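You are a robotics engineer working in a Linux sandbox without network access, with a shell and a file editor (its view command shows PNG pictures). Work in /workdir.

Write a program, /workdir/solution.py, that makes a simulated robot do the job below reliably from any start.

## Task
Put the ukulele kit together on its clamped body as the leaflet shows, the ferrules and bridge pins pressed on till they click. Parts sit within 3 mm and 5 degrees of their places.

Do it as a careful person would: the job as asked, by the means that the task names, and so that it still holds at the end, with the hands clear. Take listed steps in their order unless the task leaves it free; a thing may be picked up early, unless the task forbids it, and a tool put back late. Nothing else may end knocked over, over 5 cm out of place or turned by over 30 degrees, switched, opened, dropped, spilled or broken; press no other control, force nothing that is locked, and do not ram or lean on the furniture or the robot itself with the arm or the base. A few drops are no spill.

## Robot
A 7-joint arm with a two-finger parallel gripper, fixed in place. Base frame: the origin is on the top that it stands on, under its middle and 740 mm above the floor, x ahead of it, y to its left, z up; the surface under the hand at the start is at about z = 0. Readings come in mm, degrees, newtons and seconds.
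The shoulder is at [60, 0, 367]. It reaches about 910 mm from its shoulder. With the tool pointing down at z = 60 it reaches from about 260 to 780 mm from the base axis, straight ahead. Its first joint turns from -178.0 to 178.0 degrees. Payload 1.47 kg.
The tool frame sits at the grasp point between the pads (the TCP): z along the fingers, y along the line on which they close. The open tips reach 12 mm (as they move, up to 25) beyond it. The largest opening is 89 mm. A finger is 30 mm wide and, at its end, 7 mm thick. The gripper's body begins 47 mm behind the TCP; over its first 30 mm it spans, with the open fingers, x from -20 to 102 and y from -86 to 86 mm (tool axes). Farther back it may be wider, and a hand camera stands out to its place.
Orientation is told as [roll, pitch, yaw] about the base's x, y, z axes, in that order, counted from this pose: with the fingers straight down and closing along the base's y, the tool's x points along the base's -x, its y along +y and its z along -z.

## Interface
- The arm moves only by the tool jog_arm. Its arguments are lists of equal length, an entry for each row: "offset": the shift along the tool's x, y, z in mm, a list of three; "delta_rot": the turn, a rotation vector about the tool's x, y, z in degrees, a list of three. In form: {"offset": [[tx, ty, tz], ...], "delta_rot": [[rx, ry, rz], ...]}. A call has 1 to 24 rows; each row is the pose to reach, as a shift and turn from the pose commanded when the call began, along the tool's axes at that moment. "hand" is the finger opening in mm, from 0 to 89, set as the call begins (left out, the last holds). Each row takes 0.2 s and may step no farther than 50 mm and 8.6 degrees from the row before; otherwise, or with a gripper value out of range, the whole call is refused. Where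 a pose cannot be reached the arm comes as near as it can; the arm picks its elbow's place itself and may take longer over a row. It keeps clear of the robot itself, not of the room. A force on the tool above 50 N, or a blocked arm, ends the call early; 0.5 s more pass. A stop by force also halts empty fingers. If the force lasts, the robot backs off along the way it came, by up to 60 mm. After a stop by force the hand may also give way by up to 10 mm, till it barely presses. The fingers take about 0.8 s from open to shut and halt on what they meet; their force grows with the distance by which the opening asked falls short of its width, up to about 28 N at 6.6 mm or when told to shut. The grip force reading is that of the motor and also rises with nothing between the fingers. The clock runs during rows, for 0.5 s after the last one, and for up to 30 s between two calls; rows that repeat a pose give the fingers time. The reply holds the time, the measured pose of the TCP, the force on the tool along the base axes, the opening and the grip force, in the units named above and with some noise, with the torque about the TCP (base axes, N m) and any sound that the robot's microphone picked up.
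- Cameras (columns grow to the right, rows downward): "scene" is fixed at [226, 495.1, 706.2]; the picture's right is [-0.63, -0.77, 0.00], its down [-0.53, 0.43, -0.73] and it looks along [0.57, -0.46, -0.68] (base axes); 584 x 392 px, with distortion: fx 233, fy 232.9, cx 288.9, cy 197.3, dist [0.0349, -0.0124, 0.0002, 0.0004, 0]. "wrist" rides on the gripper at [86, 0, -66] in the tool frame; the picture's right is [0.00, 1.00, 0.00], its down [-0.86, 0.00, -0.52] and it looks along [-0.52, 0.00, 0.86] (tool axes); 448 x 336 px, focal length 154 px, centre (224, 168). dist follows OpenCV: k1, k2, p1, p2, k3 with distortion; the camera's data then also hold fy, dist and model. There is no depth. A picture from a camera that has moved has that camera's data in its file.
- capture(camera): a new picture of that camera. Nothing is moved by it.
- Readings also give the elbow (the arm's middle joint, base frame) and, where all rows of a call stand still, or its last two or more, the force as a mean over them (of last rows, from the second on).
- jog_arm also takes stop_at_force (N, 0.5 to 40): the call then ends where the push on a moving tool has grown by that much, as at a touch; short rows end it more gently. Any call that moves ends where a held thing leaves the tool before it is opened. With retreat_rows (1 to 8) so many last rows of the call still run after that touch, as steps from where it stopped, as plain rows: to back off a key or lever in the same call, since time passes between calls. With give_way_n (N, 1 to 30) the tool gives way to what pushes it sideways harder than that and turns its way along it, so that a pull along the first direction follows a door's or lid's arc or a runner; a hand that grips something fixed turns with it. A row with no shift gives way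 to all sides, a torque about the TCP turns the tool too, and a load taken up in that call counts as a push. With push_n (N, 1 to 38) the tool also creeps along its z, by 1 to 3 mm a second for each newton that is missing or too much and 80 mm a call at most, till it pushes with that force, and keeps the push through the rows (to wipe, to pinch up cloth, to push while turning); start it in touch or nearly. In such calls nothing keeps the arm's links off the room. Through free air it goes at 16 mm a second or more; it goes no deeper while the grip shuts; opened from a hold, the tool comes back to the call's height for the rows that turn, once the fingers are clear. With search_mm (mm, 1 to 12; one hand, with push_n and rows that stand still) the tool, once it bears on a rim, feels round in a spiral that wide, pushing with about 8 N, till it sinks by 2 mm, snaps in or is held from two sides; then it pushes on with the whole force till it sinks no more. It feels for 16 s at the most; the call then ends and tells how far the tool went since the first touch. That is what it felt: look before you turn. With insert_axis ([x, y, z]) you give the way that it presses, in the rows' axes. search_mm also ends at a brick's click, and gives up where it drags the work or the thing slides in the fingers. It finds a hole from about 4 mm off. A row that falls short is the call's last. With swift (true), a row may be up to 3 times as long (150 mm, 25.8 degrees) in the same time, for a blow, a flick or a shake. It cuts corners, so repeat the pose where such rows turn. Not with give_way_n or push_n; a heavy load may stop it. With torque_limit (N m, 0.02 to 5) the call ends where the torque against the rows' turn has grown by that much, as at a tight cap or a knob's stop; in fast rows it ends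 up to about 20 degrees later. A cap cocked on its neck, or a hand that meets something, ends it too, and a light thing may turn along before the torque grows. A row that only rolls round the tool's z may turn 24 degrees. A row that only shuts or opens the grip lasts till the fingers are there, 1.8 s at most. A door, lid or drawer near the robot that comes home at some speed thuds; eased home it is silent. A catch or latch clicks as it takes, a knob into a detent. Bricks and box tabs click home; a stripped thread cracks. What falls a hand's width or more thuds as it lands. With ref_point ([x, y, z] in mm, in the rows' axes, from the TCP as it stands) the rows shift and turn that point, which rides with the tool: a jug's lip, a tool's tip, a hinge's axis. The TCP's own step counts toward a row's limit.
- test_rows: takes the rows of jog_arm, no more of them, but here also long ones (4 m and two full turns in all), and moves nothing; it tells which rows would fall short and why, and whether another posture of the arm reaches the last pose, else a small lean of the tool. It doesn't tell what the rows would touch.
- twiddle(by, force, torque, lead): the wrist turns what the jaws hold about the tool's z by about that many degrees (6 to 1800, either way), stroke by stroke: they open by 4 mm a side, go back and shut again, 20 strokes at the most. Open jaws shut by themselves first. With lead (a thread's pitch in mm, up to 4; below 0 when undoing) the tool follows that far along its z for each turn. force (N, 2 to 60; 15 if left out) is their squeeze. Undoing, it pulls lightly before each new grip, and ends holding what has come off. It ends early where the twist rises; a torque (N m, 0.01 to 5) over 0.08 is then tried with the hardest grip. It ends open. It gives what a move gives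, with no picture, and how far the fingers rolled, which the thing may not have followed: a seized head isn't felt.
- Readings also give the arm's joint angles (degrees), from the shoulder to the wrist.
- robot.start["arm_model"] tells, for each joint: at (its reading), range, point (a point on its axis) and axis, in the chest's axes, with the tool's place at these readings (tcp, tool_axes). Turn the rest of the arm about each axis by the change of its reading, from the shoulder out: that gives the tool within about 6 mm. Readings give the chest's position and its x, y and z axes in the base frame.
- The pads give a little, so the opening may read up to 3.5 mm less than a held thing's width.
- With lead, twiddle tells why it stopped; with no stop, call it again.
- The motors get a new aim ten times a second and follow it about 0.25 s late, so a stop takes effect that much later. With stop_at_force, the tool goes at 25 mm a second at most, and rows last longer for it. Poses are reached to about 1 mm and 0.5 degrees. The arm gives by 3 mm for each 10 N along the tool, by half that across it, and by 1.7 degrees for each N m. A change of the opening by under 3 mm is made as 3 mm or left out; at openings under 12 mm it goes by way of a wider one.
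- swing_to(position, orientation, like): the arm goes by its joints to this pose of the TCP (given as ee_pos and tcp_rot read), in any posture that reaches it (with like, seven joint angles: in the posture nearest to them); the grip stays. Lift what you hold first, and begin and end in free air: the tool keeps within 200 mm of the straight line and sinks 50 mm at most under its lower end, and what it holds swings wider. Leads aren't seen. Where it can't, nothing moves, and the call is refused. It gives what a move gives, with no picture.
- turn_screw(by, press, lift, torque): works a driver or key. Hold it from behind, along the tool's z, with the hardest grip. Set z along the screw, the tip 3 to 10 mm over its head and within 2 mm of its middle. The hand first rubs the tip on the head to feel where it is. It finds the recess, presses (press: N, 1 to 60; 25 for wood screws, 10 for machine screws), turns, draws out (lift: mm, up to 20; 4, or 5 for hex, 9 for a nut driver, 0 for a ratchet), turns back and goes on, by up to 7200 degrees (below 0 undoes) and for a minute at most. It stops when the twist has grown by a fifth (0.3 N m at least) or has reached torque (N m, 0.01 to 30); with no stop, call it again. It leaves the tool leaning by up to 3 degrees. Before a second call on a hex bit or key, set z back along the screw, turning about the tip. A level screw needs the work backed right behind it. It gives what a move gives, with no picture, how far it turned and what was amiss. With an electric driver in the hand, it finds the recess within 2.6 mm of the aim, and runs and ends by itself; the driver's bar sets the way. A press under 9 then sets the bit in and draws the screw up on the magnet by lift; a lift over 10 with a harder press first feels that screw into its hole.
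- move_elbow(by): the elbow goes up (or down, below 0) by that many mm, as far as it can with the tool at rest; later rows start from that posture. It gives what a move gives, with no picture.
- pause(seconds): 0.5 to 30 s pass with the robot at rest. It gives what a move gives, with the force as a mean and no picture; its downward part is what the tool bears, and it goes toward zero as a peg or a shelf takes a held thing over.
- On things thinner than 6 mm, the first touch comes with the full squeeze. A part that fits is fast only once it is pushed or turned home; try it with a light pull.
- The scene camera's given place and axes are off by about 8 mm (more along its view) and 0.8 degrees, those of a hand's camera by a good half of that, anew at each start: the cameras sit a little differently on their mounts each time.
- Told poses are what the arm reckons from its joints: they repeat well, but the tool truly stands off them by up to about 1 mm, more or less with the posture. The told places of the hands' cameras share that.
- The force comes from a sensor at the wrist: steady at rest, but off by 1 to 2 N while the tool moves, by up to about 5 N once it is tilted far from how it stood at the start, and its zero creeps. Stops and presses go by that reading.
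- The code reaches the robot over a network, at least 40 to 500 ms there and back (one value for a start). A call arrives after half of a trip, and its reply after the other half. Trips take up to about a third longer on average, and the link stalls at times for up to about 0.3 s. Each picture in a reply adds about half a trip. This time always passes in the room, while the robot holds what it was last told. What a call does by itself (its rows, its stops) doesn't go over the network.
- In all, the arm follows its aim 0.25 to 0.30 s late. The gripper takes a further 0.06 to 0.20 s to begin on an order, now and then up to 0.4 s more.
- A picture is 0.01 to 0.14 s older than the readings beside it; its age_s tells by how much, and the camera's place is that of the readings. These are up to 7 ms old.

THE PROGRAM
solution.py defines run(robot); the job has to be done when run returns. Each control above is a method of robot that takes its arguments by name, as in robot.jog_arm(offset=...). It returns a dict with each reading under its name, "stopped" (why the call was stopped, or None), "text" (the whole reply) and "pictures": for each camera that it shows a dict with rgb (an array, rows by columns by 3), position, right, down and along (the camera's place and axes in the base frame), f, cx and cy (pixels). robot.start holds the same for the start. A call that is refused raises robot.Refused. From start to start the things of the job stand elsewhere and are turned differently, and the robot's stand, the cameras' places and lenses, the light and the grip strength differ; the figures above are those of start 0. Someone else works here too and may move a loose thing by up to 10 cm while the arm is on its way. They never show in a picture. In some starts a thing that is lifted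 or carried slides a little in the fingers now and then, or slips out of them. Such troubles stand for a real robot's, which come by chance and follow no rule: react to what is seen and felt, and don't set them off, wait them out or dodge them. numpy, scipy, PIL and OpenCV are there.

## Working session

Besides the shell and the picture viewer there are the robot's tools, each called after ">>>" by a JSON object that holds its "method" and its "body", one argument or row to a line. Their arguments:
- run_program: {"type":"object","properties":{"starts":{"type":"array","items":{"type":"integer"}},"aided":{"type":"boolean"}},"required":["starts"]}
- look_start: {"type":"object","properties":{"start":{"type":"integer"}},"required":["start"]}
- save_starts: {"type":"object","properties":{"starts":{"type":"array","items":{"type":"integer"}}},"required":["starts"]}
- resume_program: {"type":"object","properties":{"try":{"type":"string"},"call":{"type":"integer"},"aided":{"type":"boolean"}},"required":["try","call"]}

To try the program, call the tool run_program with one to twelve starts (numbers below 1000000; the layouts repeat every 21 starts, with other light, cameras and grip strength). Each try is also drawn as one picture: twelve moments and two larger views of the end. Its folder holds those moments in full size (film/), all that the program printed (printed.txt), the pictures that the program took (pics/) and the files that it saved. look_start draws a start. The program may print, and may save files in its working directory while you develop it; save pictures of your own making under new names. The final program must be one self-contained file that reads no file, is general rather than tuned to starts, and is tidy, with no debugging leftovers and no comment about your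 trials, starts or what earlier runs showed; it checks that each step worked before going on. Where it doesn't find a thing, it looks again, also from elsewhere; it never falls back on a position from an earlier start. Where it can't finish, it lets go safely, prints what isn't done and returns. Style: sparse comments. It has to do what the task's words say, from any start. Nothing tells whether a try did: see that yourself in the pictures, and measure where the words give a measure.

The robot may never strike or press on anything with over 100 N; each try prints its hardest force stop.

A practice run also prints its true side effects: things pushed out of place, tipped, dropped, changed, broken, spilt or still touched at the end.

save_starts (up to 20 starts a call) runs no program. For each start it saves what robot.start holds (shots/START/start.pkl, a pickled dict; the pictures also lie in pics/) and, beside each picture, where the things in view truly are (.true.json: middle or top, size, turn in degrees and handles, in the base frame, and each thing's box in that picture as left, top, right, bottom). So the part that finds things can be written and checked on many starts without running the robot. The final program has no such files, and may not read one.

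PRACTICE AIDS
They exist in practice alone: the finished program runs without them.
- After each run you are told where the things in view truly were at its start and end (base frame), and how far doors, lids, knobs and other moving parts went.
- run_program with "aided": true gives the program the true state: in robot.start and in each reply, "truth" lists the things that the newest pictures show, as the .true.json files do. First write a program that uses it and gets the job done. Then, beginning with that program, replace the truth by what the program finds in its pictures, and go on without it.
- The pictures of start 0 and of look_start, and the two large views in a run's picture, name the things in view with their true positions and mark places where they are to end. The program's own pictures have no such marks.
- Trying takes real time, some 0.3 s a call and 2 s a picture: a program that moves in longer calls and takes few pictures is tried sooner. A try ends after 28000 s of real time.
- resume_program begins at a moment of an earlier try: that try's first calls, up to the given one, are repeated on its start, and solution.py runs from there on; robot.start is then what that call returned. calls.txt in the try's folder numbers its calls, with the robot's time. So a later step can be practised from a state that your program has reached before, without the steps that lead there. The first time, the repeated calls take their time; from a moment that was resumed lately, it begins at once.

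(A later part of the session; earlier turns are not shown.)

```bash
cd /workdir && cat lg.sh && W=200 sh lg.sh 034_start73 '= ferrule 2' | head -80
```

```text
# usage: lg.sh run_start [awk step regex]
sed 's/np.float64//g; s/array//g; s/  */ /g; s/\[ /[/g; s/-0\.00/0/g; s/0\.00/0/g' /workdir/runs/$1/log.txt | cut -c1-${W:-170} | awk -v r="${2:-.}" '/=====/{p=($0~r)} p'
===== ferrule 2 302.5
choose 0.01 (0, 0, 6.8, 180, 13.2, 0, 0, None) 165 [-79.00 340 41.00 202.00 0 0] [19.00 493.00 87.00 206.00 0 0] 
source 1.0 0.72 268 [-0.07 0.06 0.18 0 0 -0.01] [152.41 -330.39 13.68]
item 0.79 87 0.8 [-0.12 0.08 0.01 0 0 0]
at [0.17 -0.03 0.62 0.10 0.30 -0.02] [0 -0.40 0.10]
closed 12.9 26.9 [-0.10 -0.20 0.20]
DEV drop carry [345.10 -166.80 126.80]
TROUBLE it slipped out of the fingers
leaflet 0.19 139 [11.03 324.66 -65.55 0.02 0 -92.37]
leaflet 0.18 98 [57.06 321.96 -65.83 -0.03 0.01 -90.67]
leaflet 1.0 158 [-172.22 185.23 -65.10 0 0.02 -1.62]
sightings [345.07 -165.71 0] [[343.0, -168.0, 35.0], [353.0, -136.0, 13.0], [357.0, -164.0, 13.0], [351.0, -172.0, 13.0], [335.0, -144.0, 35.0]]
 straighten 20 [15.00 -7.00 -57.00 167.00 22.00 12.00 -84.00] [-10 -4.00 -28.00 166.00 36.00 14.00 -94.00]
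make out [343.50 -168.63 35.02] 0.48 (False, True, ([343.50, -168.63, 40.01]), -1) [('brass ferrule', [346.0, -167.0, 45.0], -96.0, 0)]
make out [355.07 -147.71 13.32] 0 None []
make out [324.34 -180.38 13.32] 0.38 (False, False, ([324.34, -180.38, 21.82]), -108) []
make out [329.95 -139.26 35.02] 0.32 (False, False, ([329.95, -139.26, 43.52]), 119) []
make out [367.06 -127.57 13.32] 0.34 (False, False, ([367.06, -127.57, 21.82]), 122) []
make out [352.90 -128.14 13.32] 0.24 (False, False, ([352.90, -128.14, 21.81]), -118) []
make out [341.66 -165.34 35.02] 0.51 (False, False, ([341.66, -165.34, 43.53]), 105) [('brass ferrule', [346.0, -167.0, 45.0], -96.0, 0)]
make out [344.25 -177.65 13.32] 0.32 (False, False, ([344.25, -177.65, 21.82]), -3) []
make out [347.07 -139.71 13.32] 0 None []
make out [345.91 -165.88 35.02] 0.52 (False, False, ([345.91, -165.88, 43.53]), -22) [('brass ferrule', [346.0, -167.0, 45.0], -96.0, 0)]
make out [329.72 -146.90 35.02] 0.35 (False, False, ([329.72, -146.90, 43.52]), 128) [('brass ferrule', [346.0, -167.0, 45.0], -96.0, 0)]
make out [359.41 -155.59 13.32] 0.41 (False, False, ([359.41, -155.59, 21.82]), -45) []
 straighten 0 [-67.00 -24.00 51.00 152.00 9.00 46.00 95.00] [-27.00 -16.00 10 152.00 -13.00 46.00 111.00]
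sightings [345.07 -165.71 0] [[343.0, -168.0, 35.0], [351.0, -138.0, 13.0], [325.0, -190.0, 13.0], [361.0, -130.0, 13.0], [187.0, -322.0, 17.0]]
 straighten 20 [17.00 22.00 -43.00 140 17.00 36.00 140] [-22.00 16.00 -6.00 140 -7.00 35.00 158.00]
make out [345.68 -166.04 35.02] 0.56 (False, False, ([345.68, -166.04, 43.53]), -30) [('brass ferrule', [346.0, -167.0, 45.0], -96.0, 0)]
make out [308.85 -187.32 13.32] 0.2 (False, False, ([308.85, -187.32, 21.82]), 58) []
make out [310.30 -202.78 13.32] 0.15 (False, True, ([310.30, -202.78, 18.31]), -37) []
sightings [125.68 -333.57 0] [[206.0, -234.0, 13.0], [230.0, -246.0, 13.0], [244.0, -250.0, 13.0], [262.0, -248.0, 13.0], [272.0, -248.0, 13.0]]
make out [221.34 -239.06 13.32] 0.29 (False, True, ([221.34, -239.06, 18.31]), 12) []
make out [211.11 -233.56 13.32] 0.37 (False, False, ([211.11, -233.56, 21.82]), -65) []
make out [215.25 -234.51 13.32] 0.48 (False, False, ([215.25, -234.51, 21.82]), 2) []
make out [225.90 -241.18 13.32] 0.38 (False, False, ([225.90, -241.18, 21.82]), 67) []
make out [219.68 -239.57 13.32] 0 None []
make out [264.27 -250.31 13.32] 0.28 (False, False, ([264.27, -250.31, 21.82]), 106) []
make out [241.68 -249.57 13.32] 0 None []
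make out [257.39 -243.76 13.32] 0.43 (False, False, ([257.39, -243.76, 21.82]), -171) []
sightings [125.68 -333.57 0] [[240.0, -388.0, 21.0], [350.0, -162.0, 35.0], [336.0, -170.0, 35.0], [228.0, -258.0, 13.0], [218.0, -412.0, 21.0]]
 straighten 0 [-120 36.00 40 124.00 -22.00 35.00 -105.00] [-89.00 28.00 11.00 125.00 9.00 33.00 -127.00]
choose 11.72 (0, 0, 11.8, 180, 13.2, -3, 0, (-16, 34)) 0 [-30 326.00 60 1.00 0 -16.00] True 
choose 0.0 ((0.0), 0, (12.2), 0, (12.6), 0, 0.0, None) 0 [-30 330 57.00 181.00 0 0] True 
source 0.59 0.24 56 [0.95 -1.03 0 0 0 -1.91] [346.00 -167.40 43.52]
at [-0.06 0.28 -8.66 -0.10 -0.10 -0.01] [0.60 -0.70 0.20]
TROUBLE the fingers could not get down to the ferrule 2
sightings [346.00 -167.40 0] [[346.0, -163.0, 35.0], [186.0, -321.0, 17.0], [296.0, -225.0, 13.0], [356.0, -139.0, 13.0], [304.0, -205.0, 13.0]]
make out [346.59 -164.14 35.02] 0.47 (False, False, ([346.59, -164.14, 43.52]), -36) [('brass ferrule', [346.0, -167.0, 45.0], -96.0, 0)]
make out [353.43 -136.83 13.32] 0.42 (False, False, ([353.43, -136.83, 21.82]), 128) []
make out [340.19 -140.67 13.32] 0.35 (False, False, ([340.19, -140.67, 21.82]), -103) []
 straighten 20 [-7.00 10 -50 153.00 -54.00 27.00 -46.00] [-7.00 10 -50 153.00 -54.00 27.00 -46.00]
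 straighten 0 [-27.00 16.00 -42.00 146.00 38.00 38.00 18.00] [-88.00 12.00 16.00 148.00 16.00 32.00 34.00]
make out [297.98 -216.00 13.32] 0.35 (False, False, ([297.98, -216.00, 21.82]), 57) []
 straighten 0 [-79.00 28.00 43.00 138.00 -26.00 34.00 -135.00] [-40 20 8.00 139.00 6.00 31.00 -158.00]
make out [364.00 -123.40 13.32] 0 None []
make out [344.40 -162.82 35.02] 0.45 (False, False, ([344.40, -162.82, 43.52]), 175) [('brass ferrule', [346.0, -167.0, 45.0], -96.0, 0)]
make out [344.31 -135.54 13.32] 0.29 (False, False, ([344.31, -135.54, 21.81]), 64) []
 straighten 20 [22.00 24.00 -50 142.00 23.00 35.00 132.00] [-24.00 15.00 -8.00 143.00 -8.00 33.00 155.00]
make out [304.00 -213.40 13.32] 0 None []
make out [313.99 -203.03 13.32] 0.25 (False, False, ([313.99, -203.03, 21.81]), -67) []
make out [298.00 -223.40 13.32] 0 None []
sightings [346.00 -167.40 0] [[346.0, -163.0, 35.0], [324.0, -157.0, 35.0], [312.0, -205.0, 13.0], [360.0, -129.0, 13.0], [326.0, -147.0, 35.0]]
 straighten 303.66 [-142.00 49.00 147.00 137.00 -35.00 93.00 116.00] [-15.00 -38.00 2.00 139.00 -11.00 79.00 89.00]
make out [344.02 -168.76 35.02] 0.51 (False, False, ([344.02, -168.76, 43.54]), -131) [('brass ferrule', [346.0, -167.0, 45.0], -96.0, 0)]
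make out [324.12 -156.58 35.02] 0.36 (False, False, ([324.12, -156.58, 43.52]), -179) [('brass ferrule', [346.0, -167.0, 45.0], -96.0, 0)]
 straighten 0 [-44.00 -10 -48.00 163.00 13.00 20 -84.00] [-59.00 -8.00 -31.00 162.00 22.00 21.00 -90]
sightings [125.68 -333.57 0] [[214.0, -236.0, 13.0], [224.0, -242.0, 13.0], [256.0, -248.0, 13.0], [186.0, -334.0, 17.0], [246.0, -262.0, 13.0]]
make out [225.68 -241.57 13.32] 0 None []
make out [237.68 -245.57 13.32] 0 None []
make out [255.59 -243.80 13.32] 0.52 (False, False, ([255.59, -243.80, 21.82]), -76) []
make out [231.84 -241.91 13.32] 0.47 (False, False, ([231.84, -241.91, 21.82]), 50) []
make out [263.68 -245.57 13.32] 0 None []
make out [261.68 -247.57 13.32] 0 None []
make out [247.68 -249.57 13.32] 0 None []
make out [239.68 -249.57 13.32] 0 None []
sightings [125.68 -333.57 0] [[222.0, -408.0, 21.0], [236.0, -392.0, 21.0], [350.0, -162.0, 35.0], [362.0, -148.0, 13.0], [212.0, -248.0, 13.0]]
 straighten 0 [-126.00 28.00 43.00 142.00 -24.00 18.00 -63.00] [-94.00 20 18.00 142.00 20 17.00 -96.00]
TROUBLE the ferrule 2 was not found
sightings [346.00 -167.40 0] [[346.0, -161.0, 35.0], [362.0, -127.0, 13.0], [322.0, -153.0, 35.0], [308.0, -205.0, 13.0], [290.0, -229.0, 13.0]]
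```

```bash
cd /workdir && W=200 sh lg.sh 034_start84 '= ferrule 2' | head -80; ls runs/034_start84 runs/034_start84/pics | head -60
```

```text
===== ferrule 2 342.9
choose 0.01 (0, 0, 6.8, 240, 13.2, 0, 0, None) 195 [-73.00 370 41.00 269.00 0 0] [18.00 495.00 86.00 266.00 0 0] 
source 1.0 0.85 294 [0.35 0.22 0.07 0 0 -0.03] [194.88 -358.82 12.99]
item 0.85 87 0.86 [0.03 0.02 0.01 0.01 0 0]
at [0.04 0.59 0.03 0.10 0 0.14] [-0.40 -0.90 -0.30]
closed 12.7 28.3 [-0.40 -0.80 -0.20]
DEV drop carry [534.40 38.90 125.70]
TROUBLE it slipped out of the fingers
leaflet 0.25 159 [-309.99 311.10 -65.78 0.07 -0.09 -84.74]
leaflet 0.94 164 [-87.33 203.29 -64.67 0.11 -0.07 5.31]
sightings [534.10 38.94 0] [[520.0, 75.0, 13.0], [504.0, 125.0, 63.0], [358.0, -121.0, 70.0], [554.0, 119.0, 13.0], [546.0, 105.0, 13.0]]
make out [520.83 77.18 13.15] 0.71 (False, False, ([520.83, 77.18, 21.65]), -47) []
TROUBLE the ferrule 2 cannot be reached
sightings [520.83 77.18 0] [[521.0, 77.0, 13.0], [521.0, 81.0, 63.0], [383.0, -71.0, 13.0], [557.0, 113.0, 13.0], [355.0, -53.0, 70.0]]
make out [520.08 76.22 13.15] 0.75 (False, False, ([520.08, 76.22, 21.64]), 117) [('brass ferrule', [520.0, 76.0, 14.0], -157.0, 90)]
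TROUBLE the ferrule 2 cannot be reached
 straighten 0 [58.00 18.00 -39.00 136.00 0 28.00 82.00] [32.00 15.00 -14.00 136.00 -17.00 29.00 94.00]
sightings [520.08 76.22 0] [[520.0, 74.0, 13.0], [382.0, -70.0, 13.0], [550.0, 114.0, 13.0], [566.0, 124.0, 13.0], [680.0, 130.0, 31.0]]
make out [520.51 76.30 13.15] 0.77 (False, False, ([520.51, 76.30, 21.64]), 112) [('brass ferrule', [520.0, 76.0, 14.0], -157.0, 90)]
TROUBLE the ferrule 2 cannot be reached
sightings [520.51 76.30 0] [[523.0, 76.0, 13.0], [539.0, 100.0, 13.0], [383.0, -74.0, 13.0], [557.0, 112.0, 13.0], [675.0, 130.0, 31.0]]
make out [520.37 76.10 13.15] 0.68 (False, False, ([520.37, 76.10, 21.64]), 115) [('brass ferrule', [520.0, 76.0, 14.0], -157.0, 90)]
make out [522.51 82.30 13.15] 0 None [('brass ferrule', [520.0, 76.0, 14.0], -157.0, 90)]
 straighten 40 [26.00 22.00 -41.00 130 17.00 65.00 -9.00] [-15.00 16.00 0 131.00 3.00 63.00 3.00]
make out [382.74 -92.32 13.15] 0.21 (False, False, ([382.74, -92.32, 21.64]), 57) []
make out [377.86 -64.20 13.15] 0.31 (False, False, ([377.86, -64.20, 21.65]), -142) []
make out [564.51 134.30 62.85] 0 None [('brass ferrule', [554.0, 131.0, 64.0], -68.0, 0)]
 straighten 0 [54.00 0 -38.00 139.00 -17.00 36.00 70] [54.00 0 -38.00 139.00 -17.00 36.00 70]
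 straighten 0 [18.00 27.00 -39.00 112.00 45.00 72.00 36.00] [-28.00 22.00 13.00 114.00 25.00 61.00 49.00]
sightings [520.51 76.30 0] [[521.0, 76.0, 13.0], [387.0, -82.0, 13.0], [381.0, -74.0, 13.0], [319.0, -158.0, 35.0], [683.0, 130.0, 31.0]]
make out [324.51 -157.70 34.85] 0 None []
make out [330.51 -146.22 34.85] 0.23 (False, False, ([330.51, -146.22, 43.34]), -37) []
make out [326.51 -173.70 34.85] 0 None []
TROUBLE the ferrule 2 cannot be reached
runs/034_start84:
calls.txt
film
film.png
k001_neck_src.pkl
k002_neck_hand.pkl
k003_neck_hand.pkl
k004_neck_sock.pkl
k005_neck_hand.pkl
k006_neck_hand.pkl
k007_neck_hand.pkl
k008_neck_hand.pkl
k009_neck_hand.pkl
k010_neck_hand.pkl
k011_neck_done.pkl
k012_ferrule1_src.pkl
k013_ferrule_hand.pkl
k014_ferrule_hand.pkl
k015_ferrule1_sock.pkl
k016_ferrule2_src.pkl
k017_leaflet.pkl
k018_leaflet.pkl
k019_wideferrule2.pkl
k020_smallferrule.pkl
k021_wideferrule2.pkl
k022_smallferrule.pkl
k023_wideferrule2.pkl
k024_smallferrule.pkl
k025_wideferrule2.pkl
k026_smallferrule.pkl
k027_smallferrule.pkl
k028_smallferrule.pkl
k029_smallferrule.pkl
k030_smallferrule.pkl
k031_wideferrule2.pkl
k032_smallferrule.pkl
k033_smallferrule.pkl
k034_smallferrule.pkl
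log.txt
pics
printed.txt
solution.py

runs/034_start84/pics:
000_scene.json
000_scene.png
000_wrist.json
000_wrist.png
005_wrist.json
005_wrist.png
008_wrist.json
008_wrist.png
016_wrist.json
016_wrist.png
019_wrist.json
019_wrist.png
027_wrist.json
027_wrist.png
031_wrist.json
031_wrist.png
```

```bash
cd /workdir && cat src/p1_base.py src/p2_kit.py src/p2b_steps.py
```

```text
"""Assembles the soprano ukulele kit in the leaflet's order.

Lengths are in mm and angles in degrees. A pose is a 4 x 4 matrix. Every part has its origin on its
top face. The body's origin is the middle of the sound hole, with x towards the tail.
"""
import contextlib
import functools
import itertools
import math
from collections import defaultdict, namedtuple

import cv2
import numpy as np
from scipy.interpolate import CubicSpline
from scipy.ndimage import gaussian_filter1d, map_coordinates
from scipy.spatial.transform import Rotation

X, Y, Z = np.eye(3)


class Trouble(Exception):
    """A step cannot go on as planned."""


class Dropped(Trouble):
    """The held part has left the fingers."""


class Moved(Trouble):
    """A thing is not where it was believed to be."""


class Missing(Trouble):
    """A search has found nothing."""


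class Unreachable(Trouble):
    """The arm finds no way to a pose."""


# ---------------------------------------------------------------- poses

def at(x=0.0, y=0.0, z=0.0, yaw=0.0):
    pose = turn(Z * yaw)
    pose[:3, 3] = x, y, z
    return pose


def turn(rotvec):
    pose = np.eye(4)
    pose[:3, :3] = cv2.Rodrigues(np.radians(np.asarray(rotvec, float)))[0]
    return pose


def twist(six):
    return at(*six[:3]) @ turn(six[3:6])


def inv(pose):
    out = np.eye(4)
    out[:3, :3] = pose[:3, :3].T
    out[:3, 3] = -pose[:3, 3] @ pose[:3, :3]
    return out


def apply(pose, points):
    return np.asarray(points, float) @ pose[:3, :3].T + pose[:3, 3]


def rotvec_of(pose):
    return Rotation.from_matrix(pose[:3, :3]).as_rotvec(degrees=True)


def yaw_of(pose):
    return np.degrees(np.arctan2(pose[1, 0] - pose[0, 1], pose[0, 0] + pose[1, 1]))


def tilt_of(pose):
    return np.degrees(np.arccos(np.clip(pose[2, 2], -1, 1)))


def levelled(pose):
    return at(*pose[:3, 3], yaw_of(pose))


def level_about(pose, point):
    return at(*apply(pose, point), yaw_of(pose)) @ at(*-np.array(point, float))


def gap(a, b):
    """Distance and angle between two poses."""
    step = inv(a) @ b
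    return np.linalg.norm(step[:3, 3]), np.linalg.norm(rotvec_of(step))


def wrap(angle):
    return (angle + 180) % 360 - 180


def unit(v):
    return v / np.maximum(np.linalg.norm(v, axis=-1, keepdims=True), 1e-9)


def distinct(points, apart):
    """The points without those that lie near an earlier one."""
    out = []
    for point in points:
        if all(np.linalg.norm(point - other) > apart for other in out):
            out.append(point)
    return out


def ramp(value, low, high):
    return np.clip((value - low) / (high - low), 0, 1)


Box = namedtuple("Box", "pose half")


def box(x, y, z, pose=np.eye(4)):
    spans = np.array([x, y, z], float)
    return Box(pose @ at(*spans.mean(1)), np.abs(spans[:, 1] - spans[:, 0]) / 2)


def moved(pose, boxes):
    return [Box(pose @ b.pose, b.half) for b in boxes]


def grown(boxes, margin):
    return [Box(b.pose, b.half + margin) for b in boxes]


def box_distance(boxes, points):
    """Signed distance from each point to the nearest box."""
    nearest = np.full(len(points), np.inf)
    for b in boxes:
        out = np.abs((points - b.pose[:3, 3]) @ b.pose[:3, :3]) - b.half
        nearest = np.minimum(nearest, np.linalg.norm(np.maximum(out, 0), axis=1) + np.minimum(out.max(1), 0))
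    return nearest


def hidden_by(boxes, eye, points):
    hidden = np.zeros(len(points), bool)
    for b in boxes:
        start = apply(inv(b.pose), eye)
        way = apply(inv(b.pose), points) - start + 1e-9
        near, far = (-b.half - start) / way, (b.half - start) / way
        enter, leave = np.minimum(near, far).max(1), np.maximum(near, far).min(1)
        hidden |= (enter < leave) & (enter < 1) & (leave > 0)
    return hidden


# ---------------------------------------------------------------- the gripper

DOWN = turn(Y * 180)


def tip_depth(opening):
    """How far the fingertips reach beyond the TCP."""
    return np.interp(opening, [0, 8, 20, 30, 40, 60, 75, 89], [24.7, 25.2, 25.5, 25.2, 24.3, 21.0, 17.2, 12.3])


def hand_boxes(opening):
    tip, half = tip_depth(opening), opening / 2
    boxes = [box((-21, 21), (-52, 52), (-77, -47))]
    for side in (1, -1):
        boxes += [box((-15, 15), (side * half, side * (half + 7)), (tip - 22, tip)),
                  box((-15, 15), (side * half, side * (half + 14)), (tip - 40, tip - 22)),
                  box((-15, 15), (side * half, side * (half + 27)), (tip - 50, tip - 40)),
                  box((-13, 13), (side * half, side * (half + 38)), (tip - 80, tip - 50))]
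    return boxes


# ---------------------------------------------------------------- edge models of the kit

EITHER, DARKER, LIGHTER = 0, 1, -1
# An edge sample lies between a face and a wall. It shows where just one of them is turned to the
# camera; a rim shows whenever its face does. A radius makes it the flank of a cylinder.
EDGE = np.dtype([("point", float, 3), ("along", float, 3), ("face", float, 3), ("wall", float, 3),
                 ("beyond", int), ("rim", bool), ("radius", float)])


def edges(point, along, wall, face=Z, beyond=EITHER, rim=False, radius=0.0):
    out = np.zeros(len(point), EDGE)
    for name, value in zip(EDGE.names, (point, along, face, wall, beyond, rim, radius)):
        out[name] = value
    return out


def join(*groups):
    return np.concatenate(groups)


def mirrored(*groups):
    half = join(*groups)
    other = half.copy()
    for name in ("point", "along", "face", "wall"):
        other[name][:, 1] *= -1
    return join(half, other)


def placed(pose, group):
    out = group.copy()
    out["point"] = apply(pose, group["point"])
    for name in ("along", "face", "wall"):
        out[name] = group[name] @ pose[:3, :3].T
    return out


def line(a, b, step):
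    a, b = np.array(a, float), np.array(b, float)
    length = np.linalg.norm(b - a)
    end = min(0.3, 1.5 / length)
    return a + np.outer(np.linspace(end, 1 - end, max(2, int(length / step))), b - a)


def path(corners, z=0.0, step=3.0, **kind):
    """Level edges with the part on their left."""
    out = []
    for a, b in zip(corners, corners[1:]):
        along = unit(np.array([b[0] - a[0], b[1] - a[1], 0.0]))
        out.append(edges(line((*a, z), (*b, z), step), along, np.cross(along, Z), **kind))
    return join(*out)


def oblong(x0, x1, half):
    return [(x0, -half), (x1, -half), (x1, half), (x0, half), (x0, -half)]


def disc(radius, count=24):
    angle = np.linspace(0, 2 * np.pi, count + 1)
    return radius * np.c_[np.cos(angle), np.sin(angle)]


def ring(x, y, z, radius, count, inward=False, **kind):
    out = np.c_[disc(1, count)[:-1], np.zeros(count)]
    return edges(out * radius + (x, y, z), np.cross(Z, out), -out if inward else out, **kind)


def hole(x, y, z, radius, count=12):
    return ring(x, y, z, radius, count, inward=True, beyond=DARKER, rim=True)


def flanks(x, y, heights, radius, **kind):
    points = [(x, y, z) for z in heights]
    return join(*(edges(points, Z, X, radius=side * radius, **kind) for side in (1, -1)))


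def peg(x, y, heights, radius, count=12, **kind):
    low, high = heights
    return join(ring(x, y, high, radius, count, **kind), ring(x, y, low, radius, count, face=-Z, **kind),
                flanks(x, y, np.linspace(low, high, 6)[1:-1], radius, **kind))


def lathe(profile, count=16):
    """The outline of a turned part; its (radius, z) profile runs from the top down."""
    profile = np.array(profile, float)
    normals = unit(np.diff(profile, axis=0))[:, ::-1] * (-1, 1)
    out = np.c_[disc(1, count)[:-1], np.zeros(count)]
    groups = [edges(out * r + Z * z, np.cross(Z, out), out * b[0] + Z * b[1], face=out * a[0] + Z * a[1])
              for (r, z), a, b in zip(profile[1:-1], normals, normals[1:])]
    for a, b, normal in zip(profile, profile[1:], normals):
        if normal[0] > 0.95:
            groups += [flanks(0, 0, [z], r) for r, z in np.linspace(a, b, int((a[1] - b[1]) / 1.5) + 2)[1:-1]]
    return join(*groups)


def block(half_x, half_y, height, step, **kind):
    corners = oblong(-half_x, half_x, half_y)
    uprights = [edges(line((x, y, 0), (x, y, -height), step), Z, np.sign(y) * Y, face=np.sign(x) * X, **kind)
                for x, y in corners[:4]]
    return join(path(corners, 0, step, **kind), path(corners, -height, step, face=-Z, **kind), *uprights)


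def body_outline():
    """Half of the soundboard's outline, from the tail to the mortise."""
    angles = [0, 8, 16, 25, 33, 41, 50, 60, 72, 85, 100, 115, 128, 138, 146, 153, 160, 167, 174, 180]
    radii = [117.4, 118.2, 119.9, 121.8, 121.5, 118.1, 110.0, 97.7, 79.8, 64.0, 55.6, 56.9, 68.3, 91.9,
             109.1, 117.2, 120.0, 120.1, 119.4, 118.9]
    angle = np.arange(0.5, 174, 1.5)
    radius = CubicSpline(angles, radii, bc_type="clamped")(angle)
    return np.c_[47 + radius * np.cos(np.radians(angle)), radius * np.sin(np.radians(angle))]


def both_sides(half):
    return np.r_[half, np.array(half)[::-1] * (1, -1)]


def body_edges():
    points = np.pad(body_outline(), ((0, 0), (0, 1)))
    along = unit(np.gradient(points, axis=0))
    return mirrored(edges(points, along, np.cross(along, Z), beyond=DARKER, rim=True))


def stud(x, y, heights):
    return box((x - 2.5, x + 2.5), (y - 2.5, y + 2.5), heights)


def body_boxes():
    corners = body_outline()[np.r_[0:115:7, 115]]
    boxes = [box((-71, 163), (-18, 18), (-66, 0)), box((-62, 155), (-49, 49), (-66, 0)),
             box((68, 140), (-66, 66), (-66, 0)), *(stud(107.1, y, (0, 6)) for y in (34, -34))]
    for side, (a, b) in itertools.product((1, -1), zip(corners, corners[1:])):
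        frame = at(a[0], side * a[1], 0, side * np.degrees(np.arctan2(*(b - a)[::-1])))
        boxes.append(box((0, np.linalg.norm(b - a)), (-side, side * 30), (-66, 0), frame))
    return boxes


# ---------------------------------------------------------------- the parts

# The pads meet the part at x, y and reach depth below its top. The camera is on the side of yaw, and the
# pads' middle lies aside of the part in that direction. A lean tips the camera up. If leans are
# given, the part is taken at the first; at a second it is let go, so that it tips over.
Grip = namedtuple("Grip", "x y depth yaw width aside cost leans", defaults=(0, 0, None))
# outline is the footprint for the coarse search and lies_at the height of the origin in the kit.
# The part is the same again after a turn of symmetry. Spare grips only serve to move it to a better place.
Part = namedtuple("Part", "name edges outline tone lies_at boxes symmetry grips spare", defaults=(360, (), ()))
ALL_ROUND = range(0, 360, 30)


def both_ways(x, y, depth, yaw, width, cost=0):
    return [Grip(x, y, depth, yaw + half, width, 0, cost) for half in (0, 180)]


MORTISE = mirrored(path([(-72.5, 7.42), (-55.02, 11.46), (-55.02, 0)], step=2, beyond=DARKER, rim=True))
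SOUND_HOLE = hole(0, 0, 0, 22.9, 40)
BODY_DOWELS = join(*(flanks(107.1, y, np.arange(1, 6, 0.7), 2.5) for y in (34, -34)))
BODY = Part("body", join(body_edges(), MORTISE, SOUND_HOLE), both_sides(body_outline()), "spruce", 65.7, body_boxes())
JIG = [box((-70, 177), (-91, 91), (-66, -56.7)), box((-375, -70), (-40, 40), (-66, -56.7)),
       box((8, 42), (-87, 87), (-66, -35)), box((-372, -350), (-32, 32), (-66, -18))]

POSTS = [(x, y) for x in (-263.6, -221.5) for y in (17.1, -17.1)]
NECK_DOWELS = (-26.3, -126.3)
HEAD_TOP, POST_TOP = -7.0, 8.2
HEAD_HALF = [(-185, 19), (-197.3, 28), (-287.5, 31), (-296.5, 23), (-296.5, 0)]
HEAD = join(mirrored(path(HEAD_HALF, HEAD_TOP, 2.5)),
            *(ring(x, y, POST_TOP, 2.25, 10, beyond=DARKER, rim=True) for x, y in POSTS))
SHAFT = join(mirrored(path([(0, 21.5), (-178, 17.4)])),
             *(peg(x, 0, (0, 3), 2.45, 16, beyond=DARKER) for x in NECK_DOWELS))
HEEL = mirrored(path([(17, 0), (17, 11), (0, 7), (0, 21.5)], step=2))
NECK = Part("neck", join(HEAD, SHAFT, HEEL), both_sides([(17, 11), (0, 7), (0, 21.5), (-178, 17.4)] + HEAD_HALF),
            "mahogany", 46.1,
            [box((0, 17), (-11, 11), (-40, 0)), box((-30, 0), (-21, 21), (-40, 0)),
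             box((-185, -30), (-19, 19), (-20, 0)), box((-297, -185), (-30, 30), (-20, HEAD_TOP)),
             *(box((x - 3, x + 14), (y * 1.7, y * 3), (-30, -11)) for x, y in POSTS),
             *(stud(x, y, (HEAD_TOP, POST_TOP)) for x, y in POSTS), *(stud(x, 0, (0, 3)) for x in NECK_DOWELS)],
            360, [Grip(-105, 0, 12, 0, 38.7), Grip(-105, 0, 12, 180, 38.7, cost=6)])
NECK_PINCH = both_ways(-150, 0, 10, 0, 36)

BOARD_CORNERS = [(-104.5, -17.5), (104.5, -22.4), (104.5, 22.4), (-104.5, 17.5), (-104.5, -17.5)]
BOARD_HOLES = join(hole(-58.6, 0, 0, 2.65, 16), hole(41.4, 0, 0, 2.65, 16))
FRETS = join(*(path([(x + 0.7 * side, -15 * side), (x + 0.7 * side, 15 * side)], 0.9, 6, beyond=DARKER, rim=True)
               for x in 240.5 - 345 * 2 ** (-np.arange(1, 16) / 12) for side in (1, -1)))
BOARD_BLANK = join(path(BOARD_CORNERS), BOARD_HOLES)
FRETBOARD = Part("fretboard", join(BOARD_BLANK, FRETS), BOARD_CORNERS, "rosewood", 16.6,
                 [box((-104, 104), (-21, 21), (-4.5, 0))], 360, both_ways(-8.6, 0, 5.1, 0, 40),
                 both_ways(-55, 0, 5.1, 0, 37.5) + both_ways(55, 0, 5.1, 0, 42.5))

PIN_HOLES = [(7.0, y) for y in (21, 7, -7, -21)]
SLOT = path(oblong(-9.35, -5.6, 27.5)[::-1], step=2.5, beyond=DARKER, rim=True)
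BRIDGE_BLANK = join(path(oblong(-15, 15, 42)), hole(0, 34, 0, 2.77), hole(0, -34, 0, 2.77),
                    *(hole(x, y, 0, 2.2, 10) for x, y in PIN_HOLES))
BRIDGE = Part("bridge", join(BRIDGE_BLANK, SLOT), oblong(-15, 15, 42), "rosewood", 9.0,
              [box((-15, 15), (-42, 42), (-9, 0))], 360, both_ways(0, 0, 7.5, 90, 29.5) + both_ways(0, 0, 7.5, 0, 84, 3),
              both_ways(0, 36, 8, 90, 29.5) + both_ways(0, -36, 8, 90, 29.5))

ROSETTE = Part("rosette", join(ring(0, 0, 0, 26.85, 60), ring(0, 0, -5, 26.85, 60, face=-Z)), disc(27), "maple",
               11.6, [box((-25, 25), (-10, 10), (-11.6, 0), at(yaw=yaw)) for yaw in range(0, 180, 45)],
               30, both_ways(0, 0, 5.2, 0, 53.8))
ROSETTE_BACK = join(ring(0, 0, 0, 21.1, 50, rim=True), ring(0, 0, -6.6, 26.85, 60, rim=True),
                    ring(0, 0, -11.6, 26.85, 60, face=-Z))

NUT = Part("nut", block(2.95, 17.45, 10.2, 1.5), oblong(-2.95, 2.95, 17.45), "bone", 10.2,
           [box((-3, 3), (-17.5, 17.5), (-10.2, 0))], 180, both_ways(0, 0, 5.2, 90, 5.9),
           both_ways(0, 12, 6, 90, 5.9) + both_ways(0, 0, 6, 0, 34.9))
SADDLE = Part("saddle", block(1.5, 26.9, 12, 1.5), oblong(-1.5, 1.5, 26.9), "bone", 12.0,
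              [box((-1.5, 1.5), (-27, 27), (-12, 0))], 180,
              [Grip(0, 0, 6.3, 0, 53.8, -7), Grip(0, 0, 6.3, 180, 53.8, 7), *both_ways(0, 0, 6.3, 0, 53.8, 2)],
              both_ways(0, 0, 7, 90, 3) + both_ways(0, 23, 6, 90, 3))
FERRULE_SHELL = join(lathe([(0, 0), (5.3, 0), (5.95, -1.2), (5.95, -7.5)], 20), lathe([(6.8, -8), (6.8, -9), (0, -9)], 20))
FERRULE = Part("ferrule", join(FERRULE_SHELL, hole(0, 0, 0, 3, 16)), disc(6.3), "brass", 9.0,
               [box((-6.2, 6.2), (-6.2, 6.2), (-9, 0))], 15, [Grip(0, 0, 6.8, yaw, 13.2) for yaw in ALL_ROUND])
PIN = Part("bridge pin", join(lathe([(0, 0), (2.9, 0), (4, -1.5), (4, -9)]), hole(0, 0, 0, 1.5, 8),
                              lathe([(2, -13), (2, -17.3), (1.4, -18.3), (0, -18.3)])),
           disc(4.15), "bone", 18.5, [box((-4, 4), (-4, 4), (-9.5, 0)), box((-1.5, 1.5), (-1.5, 1.5), (-18.5, -9.5))],
           15, [Grip(0, 0, 7, 90, 8.3, -8), Grip(0, 0, 7, 270, 8.3, 8)])

INSET = path(oblong(46, 108, 36), 3.3, beyond=LIGHTER)
HOLDER = Part("parts holder", join(path(oblong(-114, 114, 42)), INSET), oblong(-114, 114, 42), "beech", 13.0,
              [box((-114, 114), (-42, 42), (-13, 0)), box((46, 108), (-36, 36), (0, 3.3))])
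IN_HOLDER = {"ferrule": [at(x, y, 9.1) for x in (-18, 18) for y in (20, -20)],
             "bridge pin": [at(x, y, 10.3) for x in (-58, -94) for y in (20, -20)],
             "nut": [at(58, 0, 10.2)], "saddle": [at(96, 0, 12)]}
SHEET = at(z=2) @ turn(X * 60.3)
LEAFLET = Part("leaflet", placed(SHEET, path([(-210, 200), (-210, 0), (210, 0), (210, 200)], step=8, beyond=DARKER)),
               [(-210, 0), (210, 0), (210, 30), (-210, 30)], "bone", 0, [box((-211, 211), (-2, 303), (-150, 0), SHEET)])
# The neck and the fretboard lie on rests, which stay behind.
RESTS = {"neck": [box((-305, 22), (-25, 25), (-46, -40)), box((-305, -255), (-25, 25), (-40, -18))],
         "fretboard": [box((-75, 75), (-16, 16), (-16.6, -4.6))]}


def middle_of(part):
    return np.r_[(np.min(part.outline, 0) + np.max(part.outline, 0)) / 2, 0]


def length_of(part):
    return np.ptp(part.outline, axis=0).max()


def depth_of(part):
    return max(np.abs(b.pose[2, :3]) @ b.half - b.pose[2, 3] for b in part.boxes)


def side_lie(part):
    """The upright part's frame as seen from the fallen one's, whose x runs from its top to its foot."""
    return at(-depth_of(part) / 2, 0, -np.max(part.outline, 0)[0]) @ turn(Y * -90)


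def fallen(part, grips):
    thickness, width = np.ptp(part.outline, axis=0)
    height, boxes = depth_of(part), moved(side_lie(part), part.boxes)
    spare = (both_ways(boxes[0].pose[0, 3], 0, thickness - 0.4, 0, width)
             + both_ways(0, 0, thickness - 0.4, 90, height, 1))
    return Part(part.name, placed(side_lie(part), part.edges), oblong(-height / 2, height / 2, width / 2), part.tone,
                thickness, boxes, 180 if part.symmetry == 180 else 360, grips, spare)


def corner_grips(x, depth, width):
    return [Grip(x, 0, depth, 0, width, 15, cost, (lean,)) for cost, lean in ((-8, 52), (-5, 46), (-2, 40))]


FALLEN = {lie.name: lie for lie in (
    fallen(FERRULE._replace(edges=FERRULE_SHELL),
           [Grip(0, 0, 11.8, 180, 13.2, -3, 0, (-16, 34)), Grip(0, 0, 11.8, 0, 13.2, 5, 1, (20, -30))]),
    fallen(PIN, [Grip(-6, 0, 7.9, 180, 8.3, 11.75)]),
    fallen(NUT, corner_grips(-2.6, 5.7, 34.9)),
    fallen(SADDLE, corner_grips(-3, 2.9, 53.8)))}
# A fallen pin swings upright about this point between the pads, while its shank bears on the body's side.
PIN_PIVOT, PIN_CONTACT = np.array([-6.25, 0, -4.15]), np.array([15, 0, 1])


def inverted(part, grips):
    over = at(z=-depth_of(part)) @ turn(X * 180)
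    return part._replace(edges=placed(over, part.edges), boxes=moved(over, part.boxes), grips=grips,
                         spare=[grips[0]._replace(aside=0, leans=None)])


UPSIDE_DOWN = {lie.name: lie for lie in (
    inverted(FERRULE._replace(edges=join(FERRULE_SHELL, ring(0, 0, -9, 3, 16, inward=True, face=-Z, beyond=DARKER, rim=True))),
             [Grip(0, 0, 8.3, 0, 13.2, -6, 0, (-28, 38))]),
    inverted(PIN, [Grip(0, 0, 16, 0, 8.3, 8, 0, (0, 40))]))}


def overturned(part, underside, grips):
    spare = [grip._replace(depth=grips[0].depth) for grip in (*part.grips, *part.spare)]
    return part._replace(edges=underside, grips=grips, spare=spare)


# These are taken by one end, swung past the upright and let go, so that they tip over onto their other face.
FACE_DOWN = {lie.name: lie for lie in (
    overturned(FRETBOARD, BOARD_BLANK, [Grip(98, 0, 4.6, 0, 44.6, -11, 0, (-22, 80))]),
    overturned(BRIDGE, BRIDGE_BLANK, [Grip(0, y, 8, yaw, 29.5, -10, 0, (-28, 78)) for y, yaw in ((36, 90), (-36, 270))]),
    overturned(ROSETTE._replace(symmetry=15), ROSETTE_BACK, [Grip(0, 0, 11, 0, 53.8, -11, 0, (-33, 65))]))}


def any_grips(part):
    """Grips that will do to move the part to a better place."""
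    plain = [] if part is FALLEN.get(part.name) else [grip for grip in part.grips if not grip.leans]
    return [grip._replace(aside=aside, cost=grip.cost + abs(aside) / 10)
            for grip in [*plain[:2 if part.symmetry < 30 else None], *part.spare] for aside in (0, 11, -11)]


def body_rims():
    """Frames on the soundboard's edge where it bulges most, with x pointing outwards."""
    points = body_outline()
    along = np.gradient(points, axis=0)
    rims = [(*points[k], np.degrees(np.arctan2(-along[k, 0], along[k, 1]))) for k in np.r_[2:43:4, 90:103:4]]
    return [at(x, side * y, 0, side * yaw) for x, y, yaw in rims for side in (1, -1)]


def tool_for(grip, lean=0.0):
    """The tool's pose in the part's frame, and how far the pads' lower corner lies below the pinch."""
    tool = at(yaw=grip.yaw + 180) @ turn(Y * lean) @ DOWN
    tip = tip_depth(grip.width)
    along = -grip.aside if grip.aside else -np.clip(0.8 * lean, -10, 10)
    tool[:3, 3] = np.array([grip.x, grip.y, 0]) - apply(tool, (along, 0, tip))
    overhang = -apply(tool, [(15, 0, tip), (-15, 0, tip)])[:, 2].min()
    return at(z=overhang - grip.depth) @ tool, overhang


# ---------------------------------------------------------------- the leaflet's steps

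# The seat is told in the frame of the base, where the socket's edges show it. The part meets the base
# at entry above the seat, and is in once it is below loose. peek is the tool's shift that bares the
# socket, and rim the one that puts the part beside it. With presses the fingertips push it home.
Step = namedtuple("Step", "name part base seat socket entry loose peek rim presses clicks", defaults=(False,))
NECK_SEAT = at(-72.6)


def leaflet():
    steps = [Step("neck", NECK, "body", NECK_SEAT, BODY.edges, 40, 6, (40, 55), None, both_ways(-4, 0, 0, 0, 0))]
    for k, (x, y) in enumerate(POSTS):
        steps.append(Step(f"ferrule {k + 1}", FERRULE, "neck", at(x, y, HEAD_TOP + 9), HEAD, POST_TOP - HEAD_TOP, 7,
                          (-60, 0), (0, 5), [Grip(0, 0, 0, yaw, 9) for yaw in ALL_ROUND], True))
    steps += [
        Step("fretboard", FRETBOARD, "neck", at(-67.7, 0, 4.5), NECK.edges, 4, 2.2, (0, 50), None,
             both_ways(-8.6, 0, -0.6, 0, 0)),
        Step("nut", NUT, "fretboard", at(-107.7, 0, 5.7), FRETBOARD.edges, 4.5, 2.8, (-60, 0), (0, 5),
             both_ways(0, 0, 0, 90, 0)),
        Step("rosette", ROSETTE, "body", at(0, 0, 5), BODY.edges, 6.6, 3.2, (-70, 0), (0, 5), both_ways(0, 0, 0, 0, 0)),
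        Step("bridge", BRIDGE, "body", at(107.1, 0, 9), join(BODY.edges, BODY_DOWELS), 8, 3, (0, 40), None,
             both_ways(0, 0, 0, 90, 0))]
    for k, (x, y) in enumerate(PIN_HOLES):
        steps.append(Step(f"bridge pin {k + 1}", PIN, "bridge", at(x, y, 9.5), BRIDGE.edges, 9, 7.3, (-60, 0), (0, 5),
                          [grip._replace(depth=0, width=0) for grip in PIN.grips], True))
    steps.append(Step("saddle", SADDLE, "bridge", at(-7.47, 0, 6.5), BRIDGE.edges, 5.5, 3.7, (-60, 0), (6, 0),
                      both_ways(-2, 0, 0, 90, 0)))
    return steps
```

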